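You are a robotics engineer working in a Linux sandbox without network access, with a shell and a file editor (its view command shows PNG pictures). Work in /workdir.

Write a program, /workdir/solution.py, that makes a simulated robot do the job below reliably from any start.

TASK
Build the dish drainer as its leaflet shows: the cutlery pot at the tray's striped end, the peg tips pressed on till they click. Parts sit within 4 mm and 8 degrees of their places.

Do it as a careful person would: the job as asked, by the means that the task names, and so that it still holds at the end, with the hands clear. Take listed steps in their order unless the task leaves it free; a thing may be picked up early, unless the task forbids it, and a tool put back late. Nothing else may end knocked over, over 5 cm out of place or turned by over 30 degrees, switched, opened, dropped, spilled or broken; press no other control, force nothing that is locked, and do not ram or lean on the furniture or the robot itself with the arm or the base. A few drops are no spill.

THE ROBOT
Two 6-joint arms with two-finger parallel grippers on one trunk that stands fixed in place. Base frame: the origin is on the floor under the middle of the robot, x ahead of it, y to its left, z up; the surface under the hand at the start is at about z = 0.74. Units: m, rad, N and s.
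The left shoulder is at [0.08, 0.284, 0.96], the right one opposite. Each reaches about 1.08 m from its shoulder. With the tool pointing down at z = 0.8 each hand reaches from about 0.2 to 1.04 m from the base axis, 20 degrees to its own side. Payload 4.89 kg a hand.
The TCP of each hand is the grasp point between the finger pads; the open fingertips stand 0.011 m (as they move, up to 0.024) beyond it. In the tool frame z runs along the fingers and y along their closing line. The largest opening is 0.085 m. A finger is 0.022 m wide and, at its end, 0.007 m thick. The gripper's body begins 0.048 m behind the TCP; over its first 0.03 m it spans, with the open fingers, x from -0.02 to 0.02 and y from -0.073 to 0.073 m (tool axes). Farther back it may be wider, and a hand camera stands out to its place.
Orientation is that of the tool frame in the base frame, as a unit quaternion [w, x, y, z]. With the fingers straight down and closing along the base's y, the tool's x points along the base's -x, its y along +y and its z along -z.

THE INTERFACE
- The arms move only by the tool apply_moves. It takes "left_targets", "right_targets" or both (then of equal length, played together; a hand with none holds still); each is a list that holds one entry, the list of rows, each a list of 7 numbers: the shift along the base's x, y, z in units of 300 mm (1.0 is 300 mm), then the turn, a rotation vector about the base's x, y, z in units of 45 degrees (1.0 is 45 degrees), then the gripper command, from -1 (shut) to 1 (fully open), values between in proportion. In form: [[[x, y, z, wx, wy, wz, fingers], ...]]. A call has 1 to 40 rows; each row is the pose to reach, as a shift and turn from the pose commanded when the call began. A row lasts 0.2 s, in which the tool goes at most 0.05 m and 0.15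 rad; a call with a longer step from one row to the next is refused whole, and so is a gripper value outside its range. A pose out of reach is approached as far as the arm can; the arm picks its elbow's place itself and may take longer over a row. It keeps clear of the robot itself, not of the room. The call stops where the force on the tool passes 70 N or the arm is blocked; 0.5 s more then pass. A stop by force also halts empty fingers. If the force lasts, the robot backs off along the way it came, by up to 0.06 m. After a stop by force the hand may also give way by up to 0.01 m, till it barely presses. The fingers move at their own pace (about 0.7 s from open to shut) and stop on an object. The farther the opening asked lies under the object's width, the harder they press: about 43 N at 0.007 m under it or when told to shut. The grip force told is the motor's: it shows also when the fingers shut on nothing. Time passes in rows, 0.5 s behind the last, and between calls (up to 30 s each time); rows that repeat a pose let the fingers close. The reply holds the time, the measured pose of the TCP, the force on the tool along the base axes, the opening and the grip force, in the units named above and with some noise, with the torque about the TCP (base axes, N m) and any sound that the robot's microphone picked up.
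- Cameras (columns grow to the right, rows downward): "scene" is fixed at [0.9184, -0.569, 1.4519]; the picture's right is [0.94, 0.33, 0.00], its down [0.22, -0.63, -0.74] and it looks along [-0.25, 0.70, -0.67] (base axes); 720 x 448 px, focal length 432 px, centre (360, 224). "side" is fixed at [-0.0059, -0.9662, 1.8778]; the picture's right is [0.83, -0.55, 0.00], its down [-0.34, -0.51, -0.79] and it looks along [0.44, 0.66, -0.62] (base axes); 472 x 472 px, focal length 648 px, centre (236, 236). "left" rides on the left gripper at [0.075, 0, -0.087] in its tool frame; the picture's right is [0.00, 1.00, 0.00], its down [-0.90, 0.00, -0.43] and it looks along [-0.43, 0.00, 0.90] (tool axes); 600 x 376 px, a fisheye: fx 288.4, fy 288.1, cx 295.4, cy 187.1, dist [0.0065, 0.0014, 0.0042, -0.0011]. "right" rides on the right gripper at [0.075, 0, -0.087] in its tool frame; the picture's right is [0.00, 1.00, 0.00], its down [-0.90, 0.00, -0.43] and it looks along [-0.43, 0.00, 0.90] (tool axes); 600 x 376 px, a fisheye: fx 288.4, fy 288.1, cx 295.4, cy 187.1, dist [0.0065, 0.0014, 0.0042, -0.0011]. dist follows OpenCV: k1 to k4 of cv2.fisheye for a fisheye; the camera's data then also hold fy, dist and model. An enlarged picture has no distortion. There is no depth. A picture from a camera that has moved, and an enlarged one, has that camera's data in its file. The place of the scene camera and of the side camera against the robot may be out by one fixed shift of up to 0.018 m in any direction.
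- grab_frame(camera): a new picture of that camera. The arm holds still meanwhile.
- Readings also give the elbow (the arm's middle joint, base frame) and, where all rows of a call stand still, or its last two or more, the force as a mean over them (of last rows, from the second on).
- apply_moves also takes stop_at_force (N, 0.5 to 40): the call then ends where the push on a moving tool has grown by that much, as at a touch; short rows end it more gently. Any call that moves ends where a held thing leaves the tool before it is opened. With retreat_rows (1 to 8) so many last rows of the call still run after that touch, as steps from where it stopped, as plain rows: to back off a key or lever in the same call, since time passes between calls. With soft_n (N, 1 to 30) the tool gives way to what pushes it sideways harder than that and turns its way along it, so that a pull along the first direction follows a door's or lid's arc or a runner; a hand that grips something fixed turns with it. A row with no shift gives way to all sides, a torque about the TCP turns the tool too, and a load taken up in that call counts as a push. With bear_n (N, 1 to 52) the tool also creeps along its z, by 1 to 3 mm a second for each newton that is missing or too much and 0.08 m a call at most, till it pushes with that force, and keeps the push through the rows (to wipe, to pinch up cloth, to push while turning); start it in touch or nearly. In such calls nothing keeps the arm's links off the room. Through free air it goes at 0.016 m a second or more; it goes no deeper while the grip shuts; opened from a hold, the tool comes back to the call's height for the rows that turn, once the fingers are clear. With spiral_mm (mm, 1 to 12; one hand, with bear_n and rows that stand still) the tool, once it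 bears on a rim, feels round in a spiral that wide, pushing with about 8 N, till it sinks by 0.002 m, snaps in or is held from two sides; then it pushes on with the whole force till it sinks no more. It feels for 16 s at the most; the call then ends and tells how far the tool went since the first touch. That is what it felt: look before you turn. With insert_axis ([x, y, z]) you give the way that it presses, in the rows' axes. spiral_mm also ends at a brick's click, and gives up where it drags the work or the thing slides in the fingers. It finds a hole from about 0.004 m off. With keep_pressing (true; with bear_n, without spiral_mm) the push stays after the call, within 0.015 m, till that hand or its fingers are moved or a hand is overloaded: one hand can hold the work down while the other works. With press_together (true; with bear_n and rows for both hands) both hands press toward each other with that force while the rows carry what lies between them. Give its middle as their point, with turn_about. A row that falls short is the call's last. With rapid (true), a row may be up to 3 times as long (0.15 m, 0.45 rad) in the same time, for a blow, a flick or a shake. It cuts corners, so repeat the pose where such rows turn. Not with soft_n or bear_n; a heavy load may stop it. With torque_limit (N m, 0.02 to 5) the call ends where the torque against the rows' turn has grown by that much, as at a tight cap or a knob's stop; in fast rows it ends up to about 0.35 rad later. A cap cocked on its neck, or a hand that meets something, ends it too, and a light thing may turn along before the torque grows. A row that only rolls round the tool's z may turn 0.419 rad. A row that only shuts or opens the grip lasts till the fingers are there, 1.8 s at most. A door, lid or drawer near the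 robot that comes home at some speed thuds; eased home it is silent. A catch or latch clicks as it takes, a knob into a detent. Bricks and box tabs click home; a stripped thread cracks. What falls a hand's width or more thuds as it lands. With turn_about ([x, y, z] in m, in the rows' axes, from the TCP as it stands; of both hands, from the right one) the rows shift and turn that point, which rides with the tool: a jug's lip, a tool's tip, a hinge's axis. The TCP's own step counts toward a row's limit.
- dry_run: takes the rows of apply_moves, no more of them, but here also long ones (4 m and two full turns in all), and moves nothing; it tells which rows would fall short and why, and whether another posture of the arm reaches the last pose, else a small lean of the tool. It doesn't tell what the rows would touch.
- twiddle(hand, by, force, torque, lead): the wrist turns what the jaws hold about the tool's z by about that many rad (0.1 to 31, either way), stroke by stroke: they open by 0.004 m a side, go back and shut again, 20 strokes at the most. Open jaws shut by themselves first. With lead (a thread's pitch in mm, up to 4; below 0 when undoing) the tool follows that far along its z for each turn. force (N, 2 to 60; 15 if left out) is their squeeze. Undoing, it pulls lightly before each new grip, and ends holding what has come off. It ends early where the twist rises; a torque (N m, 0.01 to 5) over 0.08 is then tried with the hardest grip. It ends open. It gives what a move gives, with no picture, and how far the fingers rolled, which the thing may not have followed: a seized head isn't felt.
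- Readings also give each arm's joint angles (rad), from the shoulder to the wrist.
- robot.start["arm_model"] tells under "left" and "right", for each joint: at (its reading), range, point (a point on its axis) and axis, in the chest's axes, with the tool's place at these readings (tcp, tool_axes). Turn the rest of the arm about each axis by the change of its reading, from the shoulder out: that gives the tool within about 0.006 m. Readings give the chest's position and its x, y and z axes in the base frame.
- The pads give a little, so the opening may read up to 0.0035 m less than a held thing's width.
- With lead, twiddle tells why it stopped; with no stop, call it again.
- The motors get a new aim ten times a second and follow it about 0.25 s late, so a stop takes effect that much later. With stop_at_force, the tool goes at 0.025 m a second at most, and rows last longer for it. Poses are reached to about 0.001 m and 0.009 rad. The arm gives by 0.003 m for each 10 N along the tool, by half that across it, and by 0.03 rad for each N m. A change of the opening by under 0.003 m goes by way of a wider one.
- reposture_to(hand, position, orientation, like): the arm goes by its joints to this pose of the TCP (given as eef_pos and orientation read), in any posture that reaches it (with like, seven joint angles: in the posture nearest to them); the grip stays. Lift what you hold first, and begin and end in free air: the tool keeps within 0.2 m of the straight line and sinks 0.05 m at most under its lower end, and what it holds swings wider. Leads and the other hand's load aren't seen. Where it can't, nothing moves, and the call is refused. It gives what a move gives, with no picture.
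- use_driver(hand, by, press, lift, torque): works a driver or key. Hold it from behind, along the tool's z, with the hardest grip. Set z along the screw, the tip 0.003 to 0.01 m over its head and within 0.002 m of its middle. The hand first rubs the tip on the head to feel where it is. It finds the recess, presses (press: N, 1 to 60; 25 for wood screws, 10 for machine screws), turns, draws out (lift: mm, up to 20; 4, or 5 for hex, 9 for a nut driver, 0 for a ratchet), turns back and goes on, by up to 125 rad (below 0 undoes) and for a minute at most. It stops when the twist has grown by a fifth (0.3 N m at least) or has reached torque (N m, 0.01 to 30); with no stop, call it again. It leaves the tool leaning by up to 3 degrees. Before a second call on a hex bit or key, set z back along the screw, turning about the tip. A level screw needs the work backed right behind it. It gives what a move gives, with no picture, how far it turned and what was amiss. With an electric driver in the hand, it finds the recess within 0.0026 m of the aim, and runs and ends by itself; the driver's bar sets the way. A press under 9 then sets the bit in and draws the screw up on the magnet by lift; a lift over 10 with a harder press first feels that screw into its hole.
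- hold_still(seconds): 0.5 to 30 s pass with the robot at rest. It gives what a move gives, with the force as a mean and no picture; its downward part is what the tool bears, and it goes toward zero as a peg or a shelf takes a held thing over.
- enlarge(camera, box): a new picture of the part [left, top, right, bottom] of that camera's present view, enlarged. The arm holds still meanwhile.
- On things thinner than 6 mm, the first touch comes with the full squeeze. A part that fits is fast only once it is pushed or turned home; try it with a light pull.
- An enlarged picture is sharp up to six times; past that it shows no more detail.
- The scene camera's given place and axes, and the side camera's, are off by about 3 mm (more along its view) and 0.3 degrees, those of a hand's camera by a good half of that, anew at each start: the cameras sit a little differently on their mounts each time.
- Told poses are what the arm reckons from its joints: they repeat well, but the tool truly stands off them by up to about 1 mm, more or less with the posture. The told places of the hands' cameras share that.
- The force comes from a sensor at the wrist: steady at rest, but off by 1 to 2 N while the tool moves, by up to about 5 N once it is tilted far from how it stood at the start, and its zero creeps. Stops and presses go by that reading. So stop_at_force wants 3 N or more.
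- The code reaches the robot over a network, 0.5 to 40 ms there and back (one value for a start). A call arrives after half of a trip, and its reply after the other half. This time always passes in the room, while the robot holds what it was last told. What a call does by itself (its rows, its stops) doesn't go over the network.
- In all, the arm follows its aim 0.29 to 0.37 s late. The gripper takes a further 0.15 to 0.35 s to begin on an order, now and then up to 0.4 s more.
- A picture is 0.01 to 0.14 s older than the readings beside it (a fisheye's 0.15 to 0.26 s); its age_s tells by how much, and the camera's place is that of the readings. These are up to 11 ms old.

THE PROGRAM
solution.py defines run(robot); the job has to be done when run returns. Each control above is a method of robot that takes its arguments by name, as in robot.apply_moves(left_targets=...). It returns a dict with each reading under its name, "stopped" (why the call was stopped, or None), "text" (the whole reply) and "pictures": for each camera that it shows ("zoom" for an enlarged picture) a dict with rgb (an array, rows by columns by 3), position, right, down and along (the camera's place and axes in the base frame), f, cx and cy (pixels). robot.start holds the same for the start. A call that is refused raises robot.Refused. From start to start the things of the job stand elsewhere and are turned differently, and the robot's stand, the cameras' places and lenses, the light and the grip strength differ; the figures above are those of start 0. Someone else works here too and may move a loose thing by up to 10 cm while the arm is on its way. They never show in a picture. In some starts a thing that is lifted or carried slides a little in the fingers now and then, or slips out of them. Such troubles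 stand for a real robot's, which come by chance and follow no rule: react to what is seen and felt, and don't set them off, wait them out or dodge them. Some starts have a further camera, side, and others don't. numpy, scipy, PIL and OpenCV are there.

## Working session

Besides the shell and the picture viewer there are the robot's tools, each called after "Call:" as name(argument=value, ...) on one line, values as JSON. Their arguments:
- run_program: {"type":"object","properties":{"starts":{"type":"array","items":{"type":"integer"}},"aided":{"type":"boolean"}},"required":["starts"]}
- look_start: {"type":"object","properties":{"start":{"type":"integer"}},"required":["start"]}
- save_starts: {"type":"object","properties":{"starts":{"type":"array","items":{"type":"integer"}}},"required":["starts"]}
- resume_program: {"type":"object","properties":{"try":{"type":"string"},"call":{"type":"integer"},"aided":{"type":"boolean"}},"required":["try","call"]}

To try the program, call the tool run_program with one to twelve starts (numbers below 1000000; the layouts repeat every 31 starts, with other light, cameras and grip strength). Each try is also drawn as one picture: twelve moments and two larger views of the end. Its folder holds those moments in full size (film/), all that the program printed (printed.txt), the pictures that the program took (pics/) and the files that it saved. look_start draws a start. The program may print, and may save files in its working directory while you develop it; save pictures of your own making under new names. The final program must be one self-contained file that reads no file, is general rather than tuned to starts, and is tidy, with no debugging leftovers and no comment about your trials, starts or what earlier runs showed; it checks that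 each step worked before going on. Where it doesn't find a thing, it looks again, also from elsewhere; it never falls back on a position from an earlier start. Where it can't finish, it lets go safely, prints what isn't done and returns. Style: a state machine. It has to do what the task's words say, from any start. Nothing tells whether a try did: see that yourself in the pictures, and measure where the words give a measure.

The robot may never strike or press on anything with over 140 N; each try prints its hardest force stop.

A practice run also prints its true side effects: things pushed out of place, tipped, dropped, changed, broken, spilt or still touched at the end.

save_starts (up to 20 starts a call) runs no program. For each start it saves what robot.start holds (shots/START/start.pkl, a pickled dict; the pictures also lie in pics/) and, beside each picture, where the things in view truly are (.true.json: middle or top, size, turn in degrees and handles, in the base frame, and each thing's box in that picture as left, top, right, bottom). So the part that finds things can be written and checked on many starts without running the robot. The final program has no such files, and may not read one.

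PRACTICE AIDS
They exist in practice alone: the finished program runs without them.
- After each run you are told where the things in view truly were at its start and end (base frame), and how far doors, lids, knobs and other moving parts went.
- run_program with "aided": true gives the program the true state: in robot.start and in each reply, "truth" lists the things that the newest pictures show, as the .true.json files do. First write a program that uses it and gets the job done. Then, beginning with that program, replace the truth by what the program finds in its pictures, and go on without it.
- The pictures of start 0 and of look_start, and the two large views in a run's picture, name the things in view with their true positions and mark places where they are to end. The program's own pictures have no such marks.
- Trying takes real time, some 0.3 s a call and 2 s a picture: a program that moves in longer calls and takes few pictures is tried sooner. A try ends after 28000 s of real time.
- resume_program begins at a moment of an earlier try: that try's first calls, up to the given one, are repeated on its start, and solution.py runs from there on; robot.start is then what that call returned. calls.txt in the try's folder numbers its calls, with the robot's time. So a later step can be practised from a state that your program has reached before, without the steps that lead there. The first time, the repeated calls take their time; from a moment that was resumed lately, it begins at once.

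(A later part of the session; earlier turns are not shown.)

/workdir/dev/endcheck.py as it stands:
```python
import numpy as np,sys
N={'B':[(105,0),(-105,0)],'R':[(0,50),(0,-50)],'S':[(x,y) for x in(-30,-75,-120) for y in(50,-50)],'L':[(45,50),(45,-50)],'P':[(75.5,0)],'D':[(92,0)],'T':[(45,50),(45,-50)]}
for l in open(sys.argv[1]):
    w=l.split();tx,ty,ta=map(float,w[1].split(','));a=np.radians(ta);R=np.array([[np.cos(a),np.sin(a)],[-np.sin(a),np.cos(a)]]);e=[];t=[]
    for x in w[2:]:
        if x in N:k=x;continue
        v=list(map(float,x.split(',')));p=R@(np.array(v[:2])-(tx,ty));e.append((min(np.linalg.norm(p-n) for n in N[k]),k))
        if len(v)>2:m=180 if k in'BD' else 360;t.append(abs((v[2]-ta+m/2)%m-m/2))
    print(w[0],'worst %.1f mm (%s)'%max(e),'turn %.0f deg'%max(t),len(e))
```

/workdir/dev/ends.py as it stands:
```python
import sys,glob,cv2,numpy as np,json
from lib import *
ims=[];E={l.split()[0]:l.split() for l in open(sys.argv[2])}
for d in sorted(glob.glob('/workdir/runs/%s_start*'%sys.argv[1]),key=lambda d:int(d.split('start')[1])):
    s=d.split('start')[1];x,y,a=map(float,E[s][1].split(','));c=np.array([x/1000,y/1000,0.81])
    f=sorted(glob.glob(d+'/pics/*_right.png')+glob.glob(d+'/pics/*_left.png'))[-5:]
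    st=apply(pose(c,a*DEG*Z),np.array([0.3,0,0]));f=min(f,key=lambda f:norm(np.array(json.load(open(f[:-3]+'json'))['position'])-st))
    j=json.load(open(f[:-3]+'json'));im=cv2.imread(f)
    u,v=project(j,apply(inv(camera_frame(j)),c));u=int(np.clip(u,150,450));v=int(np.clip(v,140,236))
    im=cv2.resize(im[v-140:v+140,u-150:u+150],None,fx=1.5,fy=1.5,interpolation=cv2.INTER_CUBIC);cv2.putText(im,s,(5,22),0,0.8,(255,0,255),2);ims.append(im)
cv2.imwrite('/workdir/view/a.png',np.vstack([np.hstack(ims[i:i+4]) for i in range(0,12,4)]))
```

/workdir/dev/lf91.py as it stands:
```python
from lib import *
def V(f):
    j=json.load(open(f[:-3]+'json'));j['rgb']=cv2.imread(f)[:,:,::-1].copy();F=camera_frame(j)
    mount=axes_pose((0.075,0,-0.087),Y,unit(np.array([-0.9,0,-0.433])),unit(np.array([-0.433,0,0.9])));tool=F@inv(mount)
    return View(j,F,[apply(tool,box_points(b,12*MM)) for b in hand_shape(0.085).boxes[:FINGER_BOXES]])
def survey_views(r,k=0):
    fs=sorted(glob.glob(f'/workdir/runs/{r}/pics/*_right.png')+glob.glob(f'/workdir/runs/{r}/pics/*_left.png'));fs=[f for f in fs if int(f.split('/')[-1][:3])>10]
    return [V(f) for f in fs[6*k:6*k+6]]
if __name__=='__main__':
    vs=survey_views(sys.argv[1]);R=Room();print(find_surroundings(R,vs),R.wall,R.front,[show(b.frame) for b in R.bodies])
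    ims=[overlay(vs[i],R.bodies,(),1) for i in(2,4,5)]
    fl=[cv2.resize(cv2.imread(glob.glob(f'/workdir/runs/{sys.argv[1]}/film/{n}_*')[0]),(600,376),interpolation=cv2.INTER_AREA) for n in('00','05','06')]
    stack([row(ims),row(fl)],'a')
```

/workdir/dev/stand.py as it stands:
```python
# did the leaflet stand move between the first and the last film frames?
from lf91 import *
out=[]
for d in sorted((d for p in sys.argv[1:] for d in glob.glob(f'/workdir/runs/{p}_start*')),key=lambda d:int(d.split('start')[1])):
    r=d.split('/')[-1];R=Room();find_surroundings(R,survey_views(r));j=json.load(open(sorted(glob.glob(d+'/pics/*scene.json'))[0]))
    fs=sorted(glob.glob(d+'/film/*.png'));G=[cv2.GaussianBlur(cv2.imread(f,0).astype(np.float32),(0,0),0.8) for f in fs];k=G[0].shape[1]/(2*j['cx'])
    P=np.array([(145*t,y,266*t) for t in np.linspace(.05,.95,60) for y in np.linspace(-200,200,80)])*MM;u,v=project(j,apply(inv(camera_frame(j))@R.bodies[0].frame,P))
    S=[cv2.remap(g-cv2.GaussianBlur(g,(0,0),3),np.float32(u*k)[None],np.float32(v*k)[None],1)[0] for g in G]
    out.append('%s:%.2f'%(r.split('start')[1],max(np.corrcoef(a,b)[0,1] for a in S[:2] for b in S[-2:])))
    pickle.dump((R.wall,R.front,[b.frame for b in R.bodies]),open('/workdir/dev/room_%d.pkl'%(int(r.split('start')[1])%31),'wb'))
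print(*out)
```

Call:
run_program(starts=[124,125,126,127,131,133,142,143,149,151,153,154])

```text
start 124: the program ran to its end; ended at 745 s after 417 calls; force stops 0; side effects: none; picture: runs/025_start124/film.png
truly, at the start (base frame, m): enamel drainer tray middle [0.792, 0.153, 0.747], turned 160.0 degrees; notched bearer middle [0.704, 0.518, 0.754], turned -90.0 degrees; drilled rail middle [0.764, 0.352, 0.753], turned 10.0 degrees; notched bearer middle [0.778, 0.622, 0.754], turned -106.0 degrees; drilled rail middle [0.782, 0.437, 0.753], turned 1.0 degrees; short peg middle [0.702, -0.058, 0.784], turned -90.0 degrees; short peg middle [0.702, -0.106, 0.784], turned -90.0 degrees; short peg middle [0.752, -0.058, 0.784], turned -90.0 degrees; short peg middle [0.752, -0.106, 0.784], turned -90.0 degrees; short peg middle [0.802, -0.058, 0.784], turned -90.0 degrees; short peg middle [0.802, -0.106, 0.784], turned -90.0 degrees; long peg middle [0.852, -0.058, 0.806], turned -90.0 degrees; long peg middle [0.852, -0.106, 0.806], turned -90.0 degrees; cutlery pot middle [0.831, -0.222, 0.782], turned -88.0 degrees; pot divider middle [0.907, -0.082, 0.793], turned -90.0 degrees; peg tip middle [0.657, -0.155, 0.749], turned -156.0 degrees
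truly, at the end (base frame, m): enamel drainer tray middle [0.57, 0.124, 0.747], turned 160.0 degrees; notched bearer middle [0.669, 0.089, 0.758], turned -20.0 degrees; drilled rail middle [0.587, 0.17, 0.769], turned 161.0 degrees; notched bearer middle [0.471, 0.158, 0.758], turned 160.0 degrees; drilled rail middle [0.553, 0.076, 0.769], turned 161.0 degrees; short peg middle [0.615, 0.161, 0.806], turned -75.0 degrees; short peg middle [0.582, 0.067, 0.806], turned -76.0 degrees; short peg middle [0.658, 0.146, 0.806], turned -74.0 degrees; short peg middle [0.624, 0.052, 0.806], turned -75.0 degrees; short peg middle [0.7, 0.131, 0.806], turned -75.0 degrees; short peg middle [0.667, 0.037, 0.806], turned -75.0 degrees; long peg middle [0.545, 0.185, 0.828], turned -57.0 degrees; long peg middle [0.511, 0.092, 0.828], turned -75.0 degrees; cutlery pot middle [0.5, 0.149, 0.824], turned 160.0 degrees; pot divider middle [0.485, 0.155, 0.837], turned 160.0 degrees; peg tip middle [0.545, 0.185, 0.889], turned -114.0 degrees
The drainer is built.

start 125: the program ran to its end; ended at 843 s after 468 calls; force stops 0; side effects: none; picture: runs/025_start125/film.png
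truly, at the start (base frame, m): enamel drainer tray middle [0.551, 0.164, 0.747], turned 6.0 degrees; notched bearer middle [0.591, 0.47, 0.754], turned 73.0 degrees; drilled rail middle [0.623, 0.309, 0.753], turned -1.0 degrees; notched bearer middle [0.65, 0.572, 0.754], turned 67.0 degrees; drilled rail middle [0.727, 0.378, 0.753], turned -10.0 degrees; short peg middle [0.502, -0.108, 0.784], turned -90.0 degrees; short peg middle [0.502, -0.156, 0.784], turned -90.0 degrees; short peg middle [0.552, -0.108, 0.784], turned -90.0 degrees; short peg middle [0.552, -0.156, 0.784], turned -90.0 degrees; short peg middle [0.602, -0.108, 0.784], turned -90.0 degrees; short peg middle [0.602, -0.156, 0.784], turned -90.0 degrees; long peg middle [0.652, -0.108, 0.806], turned -90.0 degrees; long peg middle [0.652, -0.156, 0.806], turned -90.0 degrees; cutlery pot middle [0.816, -0.211, 0.782], turned -91.0 degrees; pot divider middle [0.707, -0.132, 0.793], turned -90.0 degrees; peg tip middle [0.638, -0.236, 0.749], turned 94.0 degrees
truly, at the end (base frame, m): enamel drainer tray middle [0.551, 0.164, 0.747], turned 6.0 degrees; notched bearer middle [0.447, 0.152, 0.758], turned 6.0 degrees; drilled rail middle [0.557, 0.114, 0.769], turned 6.0 degrees; notched bearer middle [0.656, 0.175, 0.758], turned 6.0 degrees; drilled rail middle [0.546, 0.213, 0.769], turned 6.0 degrees; short peg middle [0.527, 0.111, 0.806], turned -60.0 degrees; short peg middle [0.515, 0.21, 0.806], turned -61.0 degrees; short peg middle [0.482, 0.106, 0.806], turned -60.0 degrees; short peg middle [0.471, 0.205, 0.806], turned -60.0 degrees; short peg middle [0.437, 0.101, 0.806], turned -60.0 degrees; short peg middle [0.426, 0.201, 0.806], turned -60.0 degrees; long peg middle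 [0.601, 0.119, 0.828], turned -75.0 degrees; long peg middle [0.59, 0.218, 0.828], turned -59.0 degrees; cutlery pot middle [0.626, 0.172, 0.824], turned 7.0 degrees; pot divider middle [0.642, 0.175, 0.837], turned -173.0 degrees; peg tip middle [0.59, 0.218, 0.889], turned 153.0 degrees
Setback in check: the bearer sits askew.
Setback in grasp: the rail has slipped out of the fingers.
Setback in carry: the tip has slipped out of the fingers.
The drainer is built.

start 126: the program ran to its end; ended at 699 s after 396 calls; force stops 0; side effects: none; picture: runs/025_start126/film.png
truly, at the start (base frame, m): enamel drainer tray middle [0.791, 0.058, 0.747], turned -92.0 degrees; notched bearer middle [0.536, 0.103, 0.754], turned 152.0 degrees; drilled rail middle [0.753, 0.271, 0.753], turned 9.0 degrees; notched bearer middle [0.67, 0.492, 0.754], turned -118.0 degrees; drilled rail middle [0.714, 0.382, 0.753], turned -5.0 degrees; short peg middle [0.652, -0.158, 0.784], turned -90.0 degrees; short peg middle [0.652, -0.206, 0.784], turned -90.0 degrees; short peg middle [0.702, -0.158, 0.784], turned -90.0 degrees; short peg middle [0.702, -0.206, 0.784], turned -90.0 degrees; short peg middle [0.752, -0.158, 0.784], turned -90.0 degrees; short peg middle [0.752, -0.206, 0.784], turned -90.0 degrees; long peg middle [0.802, -0.158, 0.806], turned -90.0 degrees; long peg middle [0.802, -0.206, 0.806], turned -90.0 degrees; cutlery pot middle [0.777, -0.321, 0.782], turned -19.0 degrees; pot divider middle [0.857, -0.182, 0.793], turned -90.0 degrees; peg tip middle [0.586, -0.165, 0.749], turned -43.0 degrees
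truly, at the end (base frame, m): enamel drainer tray middle [0.596, 0.049, 0.747], turned -90.0 degrees; notched bearer middle [0.598, 0.154, 0.758], turned 89.0 degrees; drilled rail middle [0.546, 0.05, 0.769], turned -91.0 degrees; notched bearer middle [0.594, -0.056, 0.758], turned 90.0 degrees; drilled rail middle [0.646, 0.049, 0.769], turned -91.0 degrees; short peg middle [0.547, 0.08, 0.806], turned -60.0 degrees; short peg middle [0.647, 0.078, 0.806], turned -60.0 degrees; short peg middle [0.547, 0.125, 0.806], turned -60.0 degrees; short peg middle [0.648, 0.123, 0.806], turned -61.0 degrees; short peg middle [0.548, 0.17, 0.806], turned -60.0 degrees; short peg middle [0.648, 0.168, 0.806], turned -60.0 degrees; long peg middle [0.545, 0.005, 0.828], turned -75.0 degrees; long peg middle [0.645, 0.003, 0.828], turned -80.0 degrees; cutlery pot middle [0.595, -0.027, 0.824], turned -91.0 degrees; pot divider middle [0.595, -0.042, 0.837], turned -91.0 degrees; peg tip middle [0.545, 0.005, 0.889], turned -31.0 degrees
The drainer is built.

start 127: the program ran to its end; ended at 647 s after 386 calls; force stops 0; side effects: none; picture: runs/025_start127/film.png
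truly, at the start (base frame, m): enamel drainer tray middle [0.876, 0.085, 0.747], turned 18.0 degrees; notched bearer middle [0.83, 0.391, 0.754], turned -94.0 degrees; drilled rail middle [0.848, 0.259, 0.753], turned 1.0 degrees; notched bearer middle [0.762, 0.467, 0.754], turned 74.0 degrees; drilled rail middle [0.856, 0.331, 0.753], turned -2.0 degrees; short peg middle [0.752, -0.158, 0.784], turned -90.0 degrees; short peg middle [0.752, -0.206, 0.784], turned -90.0 degrees; short peg middle [0.802, -0.158, 0.784], turned -90.0 degrees; short peg middle [0.802, -0.206, 0.784], turned -90.0 degrees; short peg middle [0.852, -0.158, 0.784], turned -90.0 degrees; short peg middle [0.852, -0.206, 0.784], turned -90.0 degrees; long peg middle [0.902, -0.158, 0.806], turned -90.0 degrees; long peg middle [0.902, -0.206, 0.806], turned -90.0 degrees; cutlery pot middle [0.879, -0.324, 0.782], turned -83.0 degrees; pot divider middle [0.957, -0.182, 0.793], turned -90.0 degrees; peg tip middle [0.655, -0.173, 0.749], turned 26.0 degrees
truly, at the end (base frame, m): enamel drainer tray middle [0.678, 0.003, 0.747], turned 18.0 degrees; notched bearer middle [0.779, 0.033, 0.758], turned -162.0 degrees; drilled rail middle [0.694, -0.046, 0.769], turned 18.0 degrees; notched bearer middle [0.579, -0.031, 0.758], turned 18.0 degrees; drilled rail middle [0.663, 0.049, 0.769], turned 18.0 degrees; short peg middle [0.666, -0.055, 0.806], turned -90.0 degrees; short peg middle [0.635, 0.04, 0.806], turned -60.0 degrees; short peg middle [0.623, -0.069, 0.806], turned -90.0 degrees; short peg middle [0.592, 0.027, 0.806], turned -60.0 degrees; short peg middle [0.58, -0.083, 0.806], turned -90.0 degrees; short peg middle [0.549, 0.013, 0.806], turned -60.0 degrees;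 long peg middle [0.737, -0.032, 0.828], turned -90.0 degrees; long peg middle [0.706, 0.063, 0.828], turned -60.0 degrees; cutlery pot middle [0.75, 0.024, 0.824], turned 17.0 degrees; pot divider middle [0.767, 0.028, 0.837], turned 18.0 degrees; peg tip middle [0.737, -0.032, 0.889], turned 28.0 degrees
The drainer is built.

start 131: the program ran to its end; ended at 701 s after 400 calls; force stops 0; side effects: none; picture: runs/025_start131/film.png
truly, at the start (base frame, m): enamel drainer tray middle [0.818, 0.086, 0.747], turned -103.0 degrees; notched bearer middle [0.826, 0.356, 0.754], turned 89.0 degrees; drilled rail middle [1.005, 0.127, 0.753], turned 97.0 degrees; notched bearer middle [0.698, 0.454, 0.754], turned 108.0 degrees; drilled rail middle [0.776, 0.291, 0.753], turned -3.0 degrees; short peg middle [0.752, -0.158, 0.784], turned -90.0 degrees; short peg middle [0.752, -0.206, 0.784], turned -90.0 degrees; short peg middle [0.802, -0.158, 0.784], turned -90.0 degrees; short peg middle [0.802, -0.206, 0.784], turned -90.0 degrees; short peg middle [0.852, -0.158, 0.784], turned -90.0 degrees; short peg middle [0.852, -0.206, 0.784], turned -90.0 degrees; long peg middle [0.902, -0.158, 0.806], turned -90.0 degrees; long peg middle [0.902, -0.206, 0.806], turned -90.0 degrees; cutlery pot middle [0.931, -0.315, 0.782], turned -70.0 degrees; pot divider middle [0.957, -0.182, 0.793], turned -90.0 degrees; peg tip middle [0.674, -0.188, 0.749], turned -144.0 degrees
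truly, at the end (base frame, m): enamel drainer tray middle [0.619, 0.026, 0.747], turned -102.0 degrees; notched bearer middle [0.597, -0.076, 0.758], turned 77.0 degrees; drilled rail middle [0.668, 0.016, 0.769], turned -102.0 degrees; notched bearer middle [0.642, 0.129, 0.758], turned 77.0 degrees; drilled rail middle [0.571, 0.038, 0.769], turned -103.0 degrees; short peg middle [0.578, 0.067, 0.806], turned -76.0 degrees; short peg middle [0.675, 0.045, 0.806], turned -60.0 degrees; short peg middle [0.588, 0.111, 0.806], turned -75.0 degrees; short peg middle [0.684, 0.089, 0.806], turned -60.0 degrees; short peg middle [0.597, 0.155, 0.806], turned -75.0 degrees; short peg middle [0.694, 0.133, 0.806], turned -61.0 degrees; long peg middle [0.561, -0.006, 0.828], turned -75.0 degrees; long peg middle [0.658, -0.028, 0.828], turned -75.0 degrees; cutlery pot middle [0.604, -0.047, 0.824], turned -103.0 degrees; pot divider middle [0.6, -0.063, 0.837], turned -103.0 degrees; peg tip middle [0.561, -0.006, 0.889], turned -129.0 degrees
The drainer is built.

start 133: the program ran to its end; ended at 790 s after 456 calls; force stops 0; side effects: none; picture: runs/025_start133/film.png
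truly, at the start (base frame, m): enamel drainer tray middle [0.811, 0.089, 0.747], turned 172.0 degrees; notched bearer middle [0.808, 0.397, 0.754], turned 88.0 degrees; drilled rail middle [0.842, 0.341, 0.753], turned -4.0 degrees; notched bearer middle [1.028, 0.484, 0.754], turned 75.0 degrees; drilled rail middle [0.784, 0.57, 0.753], turned 169.0 degrees; short peg middle [0.752, -0.108, 0.784], turned -90.0 degrees; short peg middle [0.752, -0.156, 0.784], turned -90.0 degrees; short peg middle [0.802, -0.108, 0.784], turned -90.0 degrees; short peg middle [0.802, -0.156, 0.784], turned -90.0 degrees; short peg middle [0.852, -0.108, 0.784], turned -90.0 degrees; short peg middle [0.852, -0.156, 0.784], turned -90.0 degrees; long peg middle [0.902, -0.108, 0.806], turned -90.0 degrees; long peg middle [0.902, -0.156, 0.806], turned -90.0 degrees; cutlery pot middle [0.891, -0.259, 0.782], turned 150.0 degrees; pot divider middle [0.957, -0.132, 0.793], turned -90.0 degrees; peg tip middle [0.664, -0.165, 0.749], turned 66.0 degrees
truly, at the end (base frame, m): enamel drainer tray middle [0.612, 0.06, 0.747], turned 172.0 degrees; notched bearer middle [0.717, 0.046, 0.758], turned -8.0 degrees; drilled rail middle [0.62, 0.109, 0.769], turned 173.0 degrees; notched bearer middle [0.509, 0.074, 0.758], turned -8.0 degrees; drilled rail middle [0.606, 0.011, 0.769], turned 172.0 degrees; short peg middle [0.65, 0.106, 0.806], turned -75.0 degrees; short peg middle [0.636, 0.007, 0.806], turned -75.0 degrees; short peg middle [0.695, 0.1, 0.806], turned -75.0 degrees; short peg middle [0.681, 0.001, 0.806], turned -75.0 degrees; short peg middle [0.739, 0.094, 0.806], turned -75.0 degrees; short peg middle [0.725, -0.005, 0.806], turned -90.0 degrees; long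 peg middle [0.576, 0.115, 0.828], turned -75.0 degrees; long peg middle [0.562, 0.016, 0.828], turned -75.0 degrees; cutlery pot middle [0.539, 0.069, 0.824], turned 172.0 degrees; pot divider middle [0.523, 0.071, 0.837], turned -8.0 degrees; peg tip middle [0.576, 0.115, 0.889], turned 81.0 degrees
Setback in grasp: the rail has slipped out of the fingers.
The drainer is built.

start 142: the program ran to its end; ended at 728 s after 417 calls; force stops 0; side effects: none; picture: runs/025_start142/film.png
truly, at the start (base frame, m): enamel drainer tray middle [0.804, 0.112, 0.747], turned -21.0 degrees; notched bearer middle [0.922, 0.475, 0.754], turned -94.0 degrees; drilled rail middle [0.76, 0.371, 0.753], turned -6.0 degrees; notched bearer middle [0.71, 0.55, 0.754], turned 53.0 degrees; drilled rail middle [0.784, 0.302, 0.753], turned 176.0 degrees; short peg middle [0.702, -0.058, 0.784], turned -90.0 degrees; short peg middle [0.702, -0.106, 0.784], turned -90.0 degrees; short peg middle [0.752, -0.058, 0.784], turned -90.0 degrees; short peg middle [0.752, -0.106, 0.784], turned -90.0 degrees; short peg middle [0.802, -0.058, 0.784], turned -90.0 degrees; short peg middle [0.802, -0.106, 0.784], turned -90.0 degrees; long peg middle [0.852, -0.058, 0.806], turned -90.0 degrees; long peg middle [0.852, -0.106, 0.806], turned -90.0 degrees; cutlery pot middle [0.939, -0.199, 0.782], turned -111.0 degrees; pot divider middle [0.907, -0.082, 0.793], turned -90.0 degrees; peg tip middle [0.598, -0.104, 0.749], turned 59.0 degrees
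truly, at the end (base frame, m): enamel drainer tray middle [0.625, 0.111, 0.747], turned -22.0 degrees; notched bearer middle [0.723, 0.073, 0.758], turned -22.0 degrees; drilled rail middle [0.607, 0.065, 0.769], turned -21.0 degrees; notched bearer middle [0.527, 0.149, 0.758], turned 159.0 degrees; drilled rail middle [0.644, 0.157, 0.769], turned -21.0 degrees; short peg middle [0.579, 0.076, 0.806], turned -75.0 degrees; short peg middle [0.616, 0.168, 0.806], turned -75.0 degrees; short peg middle [0.537, 0.093, 0.806], turned -75.0 degrees; short peg middle [0.574, 0.184, 0.806], turned -60.0 degrees; short peg middle [0.495, 0.109, 0.806], turned -60.0 degrees; short peg middle [0.532, 0.201, 0.806], turned -60.0 degrees; long peg middle [0.651, 0.047, 0.829], turned -78.0 degrees; long peg middle [0.688, 0.14, 0.829], turned -78.0 degrees; cutlery pot middle [0.697, 0.083, 0.824], turned -22.0 degrees; pot divider middle [0.713, 0.077, 0.837], turned 158.0 degrees; peg tip middle [0.654, 0.045, 0.889], turned 71.0 degrees
Setback in insert: the divider stopped +8 mm from its seat.
The drainer is built.

start 143: the program ran to its end; ended at 682 s after 404 calls; force stops 0; side effects: none; picture: runs/025_start143/film.png
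truly, at the start (base frame, m): enamel drainer tray middle [0.81, 0.145, 0.747], turned -85.0 degrees; notched bearer middle [0.756, 0.449, 0.754], turned -93.0 degrees; drilled rail middle [0.958, 0.102, 0.753], turned 85.0 degrees; notched bearer middle [0.822, 0.531, 0.754], turned -80.0 degrees; drilled rail middle [0.799, 0.344, 0.753], turned -3.0 degrees; short peg middle [0.702, -0.108, 0.784], turned -90.0 degrees; short peg middle [0.702, -0.156, 0.784], turned -90.0 degrees; short peg middle [0.752, -0.108, 0.784], turned -90.0 degrees; short peg middle [0.752, -0.156, 0.784], turned -90.0 degrees; short peg middle [0.802, -0.108, 0.784], turned -90.0 degrees; short peg middle [0.802, -0.156, 0.784], turned -90.0 degrees; long peg middle [0.852, -0.108, 0.806], turned -90.0 degrees; long peg middle [0.852, -0.156, 0.806], turned -90.0 degrees; cutlery pot middle [0.799, -0.276, 0.782], turned -174.0 degrees; pot divider middle [0.907, -0.132, 0.793], turned -90.0 degrees; peg tip middle [0.608, -0.167, 0.749], turned 31.0 degrees
truly, at the end (base frame, m): enamel drainer tray middle [0.593, 0.075, 0.747], turned -85.0 degrees; notched bearer middle [0.583, 0.18, 0.758], turned -84.0 degrees; drilled rail middle [0.642, 0.081, 0.769], turned -84.0 degrees; notched bearer middle [0.603, -0.029, 0.758], turned 96.0 degrees; drilled rail middle [0.543, 0.071, 0.769], turned -84.0 degrees; short peg middle [0.54, 0.1, 0.806], turned -61.0 degrees; short peg middle [0.64, 0.111, 0.806], turned -61.0 degrees; short peg middle [0.535, 0.145, 0.806], turned -60.0 degrees; short peg middle [0.635, 0.155, 0.806], turned -75.0 degrees; short peg middle [0.531, 0.19, 0.806], turned -60.0 degrees; short peg middle [0.63, 0.2, 0.806], turned -58.0 degrees; long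 peg middle [0.547, 0.025, 0.828], turned -74.0 degrees; long peg middle [0.647, 0.036, 0.828], turned -75.0 degrees; cutlery pot middle [0.6, 0.001, 0.824], turned -84.0 degrees; pot divider middle [0.602, -0.015, 0.837], turned -84.0 degrees; peg tip middle [0.547, 0.025, 0.889], turned 46.0 degrees
The drainer is built.

start 149: the program ran to its end; ended at 719 s after 411 calls; force stops 0; side effects: none; picture: runs/025_start149/film.png
truly, at the start (base frame, m): enamel drainer tray middle [0.884, 0.061, 0.747], turned -152.0 degrees; notched bearer middle [0.916, 0.4, 0.754], turned -85.0 degrees; drilled rail middle [0.904, 0.259, 0.753], turned 2.0 degrees; notched bearer middle [0.956, 0.489, 0.754], turned 115.0 degrees; drilled rail middle [0.93, 0.341, 0.753], turned -1.0 degrees; short peg middle [0.802, -0.158, 0.784], turned -90.0 degrees; short peg middle [0.802, -0.206, 0.784], turned -90.0 degrees; short peg middle [0.852, -0.158, 0.784], turned -90.0 degrees; short peg middle [0.852, -0.206, 0.784], turned -90.0 degrees; short peg middle [0.902, -0.158, 0.784], turned -90.0 degrees; short peg middle [0.902, -0.206, 0.784], turned -90.0 degrees; long peg middle [0.952, -0.158, 0.806], turned -90.0 degrees; long peg middle [0.952, -0.206, 0.806], turned -90.0 degrees; cutlery pot middle [0.94, -0.324, 0.782], turned -6.0 degrees; pot divider middle [1.007, -0.182, 0.793], turned -90.0 degrees; peg tip middle [0.689, -0.204, 0.749], turned -165.0 degrees
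truly, at the end (base frame, m): enamel drainer tray middle [0.686, -0.046, 0.747], turned -151.0 degrees; notched bearer middle [0.777, 0.005, 0.758], turned -151.0 degrees; drilled rail middle [0.661, -0.001, 0.769], turned -151.0 degrees; notched bearer middle [0.593, -0.096, 0.758], turned 29.0 degrees; drilled rail middle [0.709, -0.089, 0.769], turned -151.0 degrees; short peg middle [0.687, 0.013, 0.806], turned -75.0 degrees; short peg middle [0.736, -0.074, 0.806], turned -75.0 degrees; short peg middle [0.727, 0.035, 0.806], turned -75.0 degrees; short peg middle [0.775, -0.053, 0.806], turned -75.0 degrees; short peg middle [0.766, 0.057, 0.806], turned -75.0 degrees; short peg middle [0.814, -0.03, 0.806], turned -75.0 degrees; long peg middle [0.622, -0.023, 0.828], turned -73.0 degrees; long peg middle [0.67, -0.111, 0.828], turned -74.0 degrees; cutlery pot middle [0.619, -0.081, 0.824], turned -152.0 degrees; pot divider middle [0.605, -0.089, 0.837], turned -151.0 degrees; peg tip middle [0.622, -0.023, 0.889], turned -134.0 degrees
Setback in insert: the bearer stopped +11 mm from its seat.
The drainer is built.

start 151: the program ran to its end; ended at 792 s after 431 calls; force stops 0; side effects: none; picture: runs/025_start151/film.png
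truly, at the start (base frame, m): enamel drainer tray middle [0.789, 0.06, 0.747], turned 153.0 degrees; notched bearer middle [0.938, 0.36, 0.754], turned -113.0 degrees; drilled rail middle [0.875, 0.255, 0.753], turned 0.0 degrees; notched bearer middle [0.728, 0.481, 0.754], turned 117.0 degrees; drilled rail middle [0.651, 0.327, 0.753], turned 6.0 degrees; short peg middle [0.752, -0.158, 0.784], turned -90.0 degrees; short peg middle [0.752, -0.206, 0.784], turned -90.0 degrees; short peg middle [0.802, -0.158, 0.784], turned -90.0 degrees; short peg middle [0.802, -0.206, 0.784], turned -90.0 degrees; short peg middle [0.852, -0.158, 0.784], turned -90.0 degrees; short peg middle [0.852, -0.206, 0.784], turned -90.0 degrees; long peg middle [0.902, -0.158, 0.806], turned -90.0 degrees; long peg middle [0.902, -0.206, 0.806], turned -90.0 degrees; cutlery pot middle [1.011, -0.325, 0.782], turned -90.0 degrees; pot divider middle [0.957, -0.182, 0.793], turned -90.0 degrees; peg tip middle [0.646, -0.2, 0.749], turned -8.0 degrees
truly, at the end (base frame, m): enamel drainer tray middle [0.629, 0.051, 0.747], turned 153.0 degrees; notched bearer middle [0.536, 0.099, 0.758], turned -27.0 degrees; drilled rail middle [0.607, 0.007, 0.769], turned 153.0 degrees; notched bearer middle [0.723, 0.003, 0.758], turned 153.0 degrees; drilled rail middle [0.652, 0.096, 0.769], turned 153.0 degrees; short peg middle [0.679, 0.082, 0.806], turned -75.0 degrees; short peg middle [0.633, -0.007, 0.806], turned -60.0 degrees; short peg middle [0.719, 0.062, 0.806], turned -75.0 degrees; short peg middle [0.674, -0.027, 0.806], turned -75.0 degrees; short peg middle [0.759, 0.041, 0.806], turned -75.0 degrees; short peg middle [0.714, -0.048, 0.806], turned -75.0 degrees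; long peg middle [0.612, 0.117, 0.828], turned -75.0 degrees; long peg middle [0.567, 0.028, 0.828], turned -60.0 degrees; cutlery pot middle [0.562, 0.086, 0.824], turned 153.0 degrees; pot divider middle [0.547, 0.093, 0.837], turned -27.0 degrees; peg tip middle [0.612, 0.117, 0.889], turned 8.0 degrees
Setback in approach: the bearer is not where it should be.
The drainer is built.

start 153: the program ran to its end; ended at 662 s after 385 calls; force stops 0; side effects: none; picture: runs/025_start153/film.png
truly, at the start (base frame, m): enamel drainer tray middle [0.636, 0.074, 0.747], turned -91.0 degrees; notched bearer middle [0.719, 0.398, 0.754], turned -84.0 degrees; drilled rail middle [0.655, 0.261, 0.753], turned -1.0 degrees; notched bearer middle [0.487, 0.45, 0.754], turned 101.0 degrees; drilled rail middle [0.719, 0.316, 0.753], turned 3.0 degrees; short peg middle [0.552, -0.158, 0.784], turned -90.0 degrees; short peg middle [0.552, -0.206, 0.784], turned -90.0 degrees; short peg middle [0.602, -0.158, 0.784], turned -90.0 degrees; short peg middle [0.602, -0.206, 0.784], turned -90.0 degrees; short peg middle [0.652, -0.158, 0.784], turned -90.0 degrees; short peg middle [0.652, -0.206, 0.784], turned -90.0 degrees; long peg middle [0.702, -0.158, 0.806], turned -90.0 degrees; long peg middle [0.702, -0.206, 0.806], turned -90.0 degrees; cutlery pot middle [0.697, -0.318, 0.782], turned -174.0 degrees; pot divider middle [0.757, -0.182, 0.793], turned -90.0 degrees; peg tip middle [0.572, -0.298, 0.749], turned 159.0 degrees
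truly, at the end (base frame, m): enamel drainer tray middle [0.595, 0.055, 0.747], turned -90.0 degrees; notched bearer middle [0.595, -0.05, 0.758], turned -90.0 degrees; drilled rail middle [0.545, 0.055, 0.769], turned -90.0 degrees; notched bearer middle [0.595, 0.16, 0.758], turned 90.0 degrees; drilled rail middle [0.645, 0.055, 0.769], turned -90.0 degrees; short peg middle [0.545, 0.085, 0.806], turned -60.0 degrees; short peg middle [0.645, 0.085, 0.806], turned -59.0 degrees; short peg middle [0.545, 0.13, 0.806], turned -60.0 degrees; short peg middle [0.645, 0.13, 0.806], turned -75.0 degrees; short peg middle [0.545, 0.175, 0.806], turned -60.0 degrees; short peg middle [0.645, 0.175, 0.806], turned -75.0 degrees; long peg middle [0.545, 0.01, 0.828], turned -75.0 degrees; long peg middle [0.646, 0.01, 0.828], turned -60.0 degrees; cutlery pot middle [0.595, -0.02, 0.824], turned -90.0 degrees; pot divider middle [0.595, -0.036, 0.837], turned -90.0 degrees; peg tip middle [0.646, 0.01, 0.889], turned -171.0 degrees
The drainer is built.

start 154: the program ran to its end; ended at 832 s after 446 calls; force stops 0; side effects: none; picture: runs/025_start154/film.png
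truly, at the start (base frame, m): enamel drainer tray middle [0.787, 0.091, 0.747], turned -92.0 degrees; notched bearer middle [0.723, 0.398, 0.754], turned -94.0 degrees; drilled rail middle [0.583, 0.172, 0.753], turned -87.0 degrees; notched bearer middle [0.652, 0.491, 0.754], turned -121.0 degrees; drilled rail middle [0.775, 0.315, 0.753], turned 3.0 degrees; short peg middle [0.652, -0.158, 0.784], turned -90.0 degrees; short peg middle [0.652, -0.206, 0.784], turned -90.0 degrees; short peg middle [0.702, -0.158, 0.784], turned -90.0 degrees; short peg middle [0.702, -0.206, 0.784], turned -90.0 degrees; short peg middle [0.752, -0.158, 0.784], turned -90.0 degrees; short peg middle [0.752, -0.206, 0.784], turned -90.0 degrees; long peg middle [0.802, -0.158, 0.806], turned -90.0 degrees; long peg middle [0.802, -0.206, 0.806], turned -90.0 degrees; cutlery pot middle [0.832, -0.305, 0.782], turned 41.0 degrees; pot divider middle [0.857, -0.182, 0.793], turned -90.0 degrees; peg tip middle [0.633, -0.248, 0.749], turned -145.0 degrees
truly, at the end (base frame, m): enamel drainer tray middle [0.608, 0.048, 0.747], turned -90.0 degrees; notched bearer middle [0.608, 0.153, 0.758], turned -90.0 degrees; drilled rail middle [0.558, 0.048, 0.769], turned -89.0 degrees; notched bearer middle [0.61, -0.056, 0.758], turned 90.0 degrees; drilled rail middle [0.658, 0.049, 0.769], turned -90.0 degrees; short peg middle [0.558, 0.079, 0.806], turned -58.0 degrees; short peg middle [0.658, 0.079, 0.806], turned -60.0 degrees; short peg middle [0.557, 0.124, 0.806], turned -75.0 degrees; short peg middle [0.658, 0.124, 0.806], turned -60.0 degrees; short peg middle [0.557, 0.168, 0.806], turned -58.0 degrees; short peg middle [0.658, 0.169, 0.806], turned -105.0 degrees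; long peg middle [0.558, 0.003, 0.828], turned -75.0 degrees; long peg middle [0.658, 0.004, 0.828], turned -56.0 degrees; cutlery pot middle [0.607, -0.027, 0.824], turned -90.0 degrees; pot divider middle [0.607, -0.043, 0.837], turned -90.0 degrees; peg tip middle [0.558, 0.003, 0.889], turned -174.0 degrees
Setback in approach: the tray is not where it should be.
Setback in carry: the short peg has slipped out of the fingers.
The drainer is built.
```

```bash
cd /workdir/dev && cat > end025.txt <<'E'
124 570,124,160 B 669,89,-20 471,158,160 R 587,170,161 553,76,161 S 615,161 582,67 658,146 624,52 700,131 667,37 L 545,185 511,92 P 500,149,160 D 485,155,160 T 545,185
125 551,164,6 B 447,152,6 656,175,6 R 557,114,6 546,213,6 S 527,111 515,210 482,106 471,205 437,101 426,201 L 601,119 590,218 P 626,172,7 D 642,175,-173 T 590,218
126 596,49,-90 B 598,154,89 594,-56,90 R 546,50,-91 646,49,-91 S 547,80 647,78 547,125 648,123 548,170 648,168 L 545,5 645,3 P 595,-27,-91 D 595,-42,-91 T 545,5
127 678,3,18 B 779,33,-162 579,-31,18 R 694,-46,18 663,49,18 S 666,-55 635,40 623,-69 592,27 580,-83 549,13 L 737,-32 706,63 P 750,24,17 D 767,28,18 T 737,-32
131 619,26,-102 B 597,-76,77 642,129,77 R 668,16,-102 571,38,-103 S 578,67 675,45 588,111 684,89 597,155 694,133 L 561,-6 658,-28 P 604,-47,-103 D 600,-63,-103 T 561,-6
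133 612,60,172 B 717,46,-8 509,74,-8 R 620,109,173 606,11,172 S 650,106 636,7 695,100 681,1 739,94 725,-5 L 576,115 562,16 P 539,69,172 D 523,71,-8 T 576,115
142 625,111,-22 B 723,73,-22 527,149,159 R 607,65,-21 644,157,-21 S 579,76 616,168 537,93 574,184 495,109 532,201 L 651,47 688,140 P 697,83,-22 D 713,77,158 T 654,45
143 593,75,-85 B 583,180,-84 603,-29,96 R 642,81,-84 543,71,-84 S 540,100 640,111 535,145 635,155 531,190 630,200 L 547,25 647,36 P 600,1,-84 D 602,-15,-84 T 547,25
149 686,-46,-151 B 777,5,-151 593,-96,29 R 661,-1,-151 709,-89,-151 S 687,13 736,-74 727,35 775,-53 766,57 814,-30 L 622,-23 670,-111 P 619,-81,-152 D 605,-89,-151 T 622,-23
151 629,51,153 B 536,99,-27 723,3,153 R 607,7,153 652,96,153 S 679,82 633,-7 719,62 674,-27 759,41 714,-48 L 612,117 567,28 P 562,86,153 D 547,93,-27 T 612,117
153 595,55,-90 B 595,-50,-90 595,160,90 R 545,55,-90 645,55,-90 S 545,85 645,85 545,130 645,130 545,175 645,175 L 545,10 646,10 P 595,-20,-90 D 595,-36,-90 T 646,10
154 608,48,-90 B 608,153,-90 610,-56,90 R 558,48,-89 658,49,-90 S 558,79 658,79 557,124 658,124 557,168 658,169 L 558,3 658,4 P 607,-27,-90 D 607,-43,-90 T 558,3
E
export OMP_NUM_THREADS=1; python endcheck.py end025.txt; python ends.py 025 end025.txt; python stand.py 025; ls ../runs/025_start142 ../runs/025_start142/film; tail -75 ../runs/025_start142/calls.txt | cut -c1-220
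```

```text
124 worst 1.9 mm (B) turn 1 deg 15
125 worst 1.5 mm (D) turn 1 deg 15
126 worst 2.2 mm (S) turn 1 deg 15
127 worst 3.7 mm (D) turn 1 deg 15
131 worst 2.6 mm (S) turn 1 deg 15
133 worst 2.8 mm (D) turn 1 deg 15
142 worst 6.6 mm (T) turn 1 deg 15
143 worst 2.6 mm (S) turn 1 deg 15
149 worst 2.0 mm (S) turn 1 deg 15
151 worst 1.4 mm (L) turn 0 deg 15
153 worst 1.0 mm (T) turn 0 deg 15
154 worst 2.2 mm (B) turn 1 deg 15
124:1.00 125:1.00 126:1.00 127:1.00 131:1.00 133:1.00 142:1.00 143:1.00 149:1.00 151:1.00 153:0.98 154:1.00
../runs/025_start142:
calls.txt
film
film.png
pics
printed.txt
solution.py

../runs/025_start142/film:
00_0s.png
01_23s.png
02_53s.png
03_120s.png
04_154s.png
05_193s.png
06_242s.png
07_301s.png
08_375s.png
09_491s.png
10_617s.png
11_728s.png
343 603.5 s enlarge
344 605.1 s apply_moves
345 607.4 s apply_moves
346 609.5 s apply_moves
347 611.5 s apply_moves
348 617.1 s apply_moves
349 618.6 s apply_moves
350 618.6 s enlarge
351 618.7 s grab_frame
352 618.7 s enlarge
353 620.3 s apply_moves
354 622.0 s apply_moves
355 624.1 s apply_moves
356 625.9 s apply_moves
357 627.4 s apply_moves
358 629.7 s apply_moves
359 631.6 s apply_moves
360 631.6 s grab_frame
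361 631.6 s enlarge
362 636.4 s apply_moves
363 636.4 s grab_frame
364 636.4 s enlarge
365 638.1 s apply_moves
366 640.3 s apply_moves
367 642.4 s apply_moves
368 644.5 s apply_moves
369 650.2 s apply_moves
370 651.7 s apply_moves
371 651.7 s enlarge
372 651.8 s grab_frame
373 651.8 s enlarge
374 653.5 s apply_moves
375 655.2 s apply_moves
376 657.2 s apply_moves
377 659.1 s apply_moves
378 660.6 s apply_moves
379 663.1 s apply_moves
380 665.0 s apply_moves
381 665.0 s grab_frame
382 665.0 s enlarge
383 670.2 s apply_moves
384 670.3 s grab_frame
385 670.3 s enlarge
386 671.9 s apply_moves
387 674.2 s apply_moves
388 676.0 s apply_moves
389 678.1 s apply_moves
390 683.9 s apply_moves
391 685.8 s apply_moves
392 685.8 s enlarge
393 685.9 s grab_frame
394 685.9 s enlarge
395 687.6 s apply_moves
396 689.3 s apply_moves
397 691.5 s apply_moves
398 693.0 s apply_moves
399 694.6 s apply_moves
400 696.1 s apply_moves
401 698.4 s apply_moves
402 700.3 s apply_moves
403 700.3 s grab_frame
404 700.3 s enlarge
405 704.6 s apply_moves
406 706.9 s apply_moves
407 706.9 s grab_frame
408 710.2 s apply_moves
409 710.2 s grab_frame
410 713.8 s apply_moves
411 713.8 s grab_frame
412 717.1 s apply_moves
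413 717.2 s grab_frame
414 720.5 s apply_moves
415 720.5 s grab_frame
416 726.2 s apply_moves
417 727.7 s apply_moves
```

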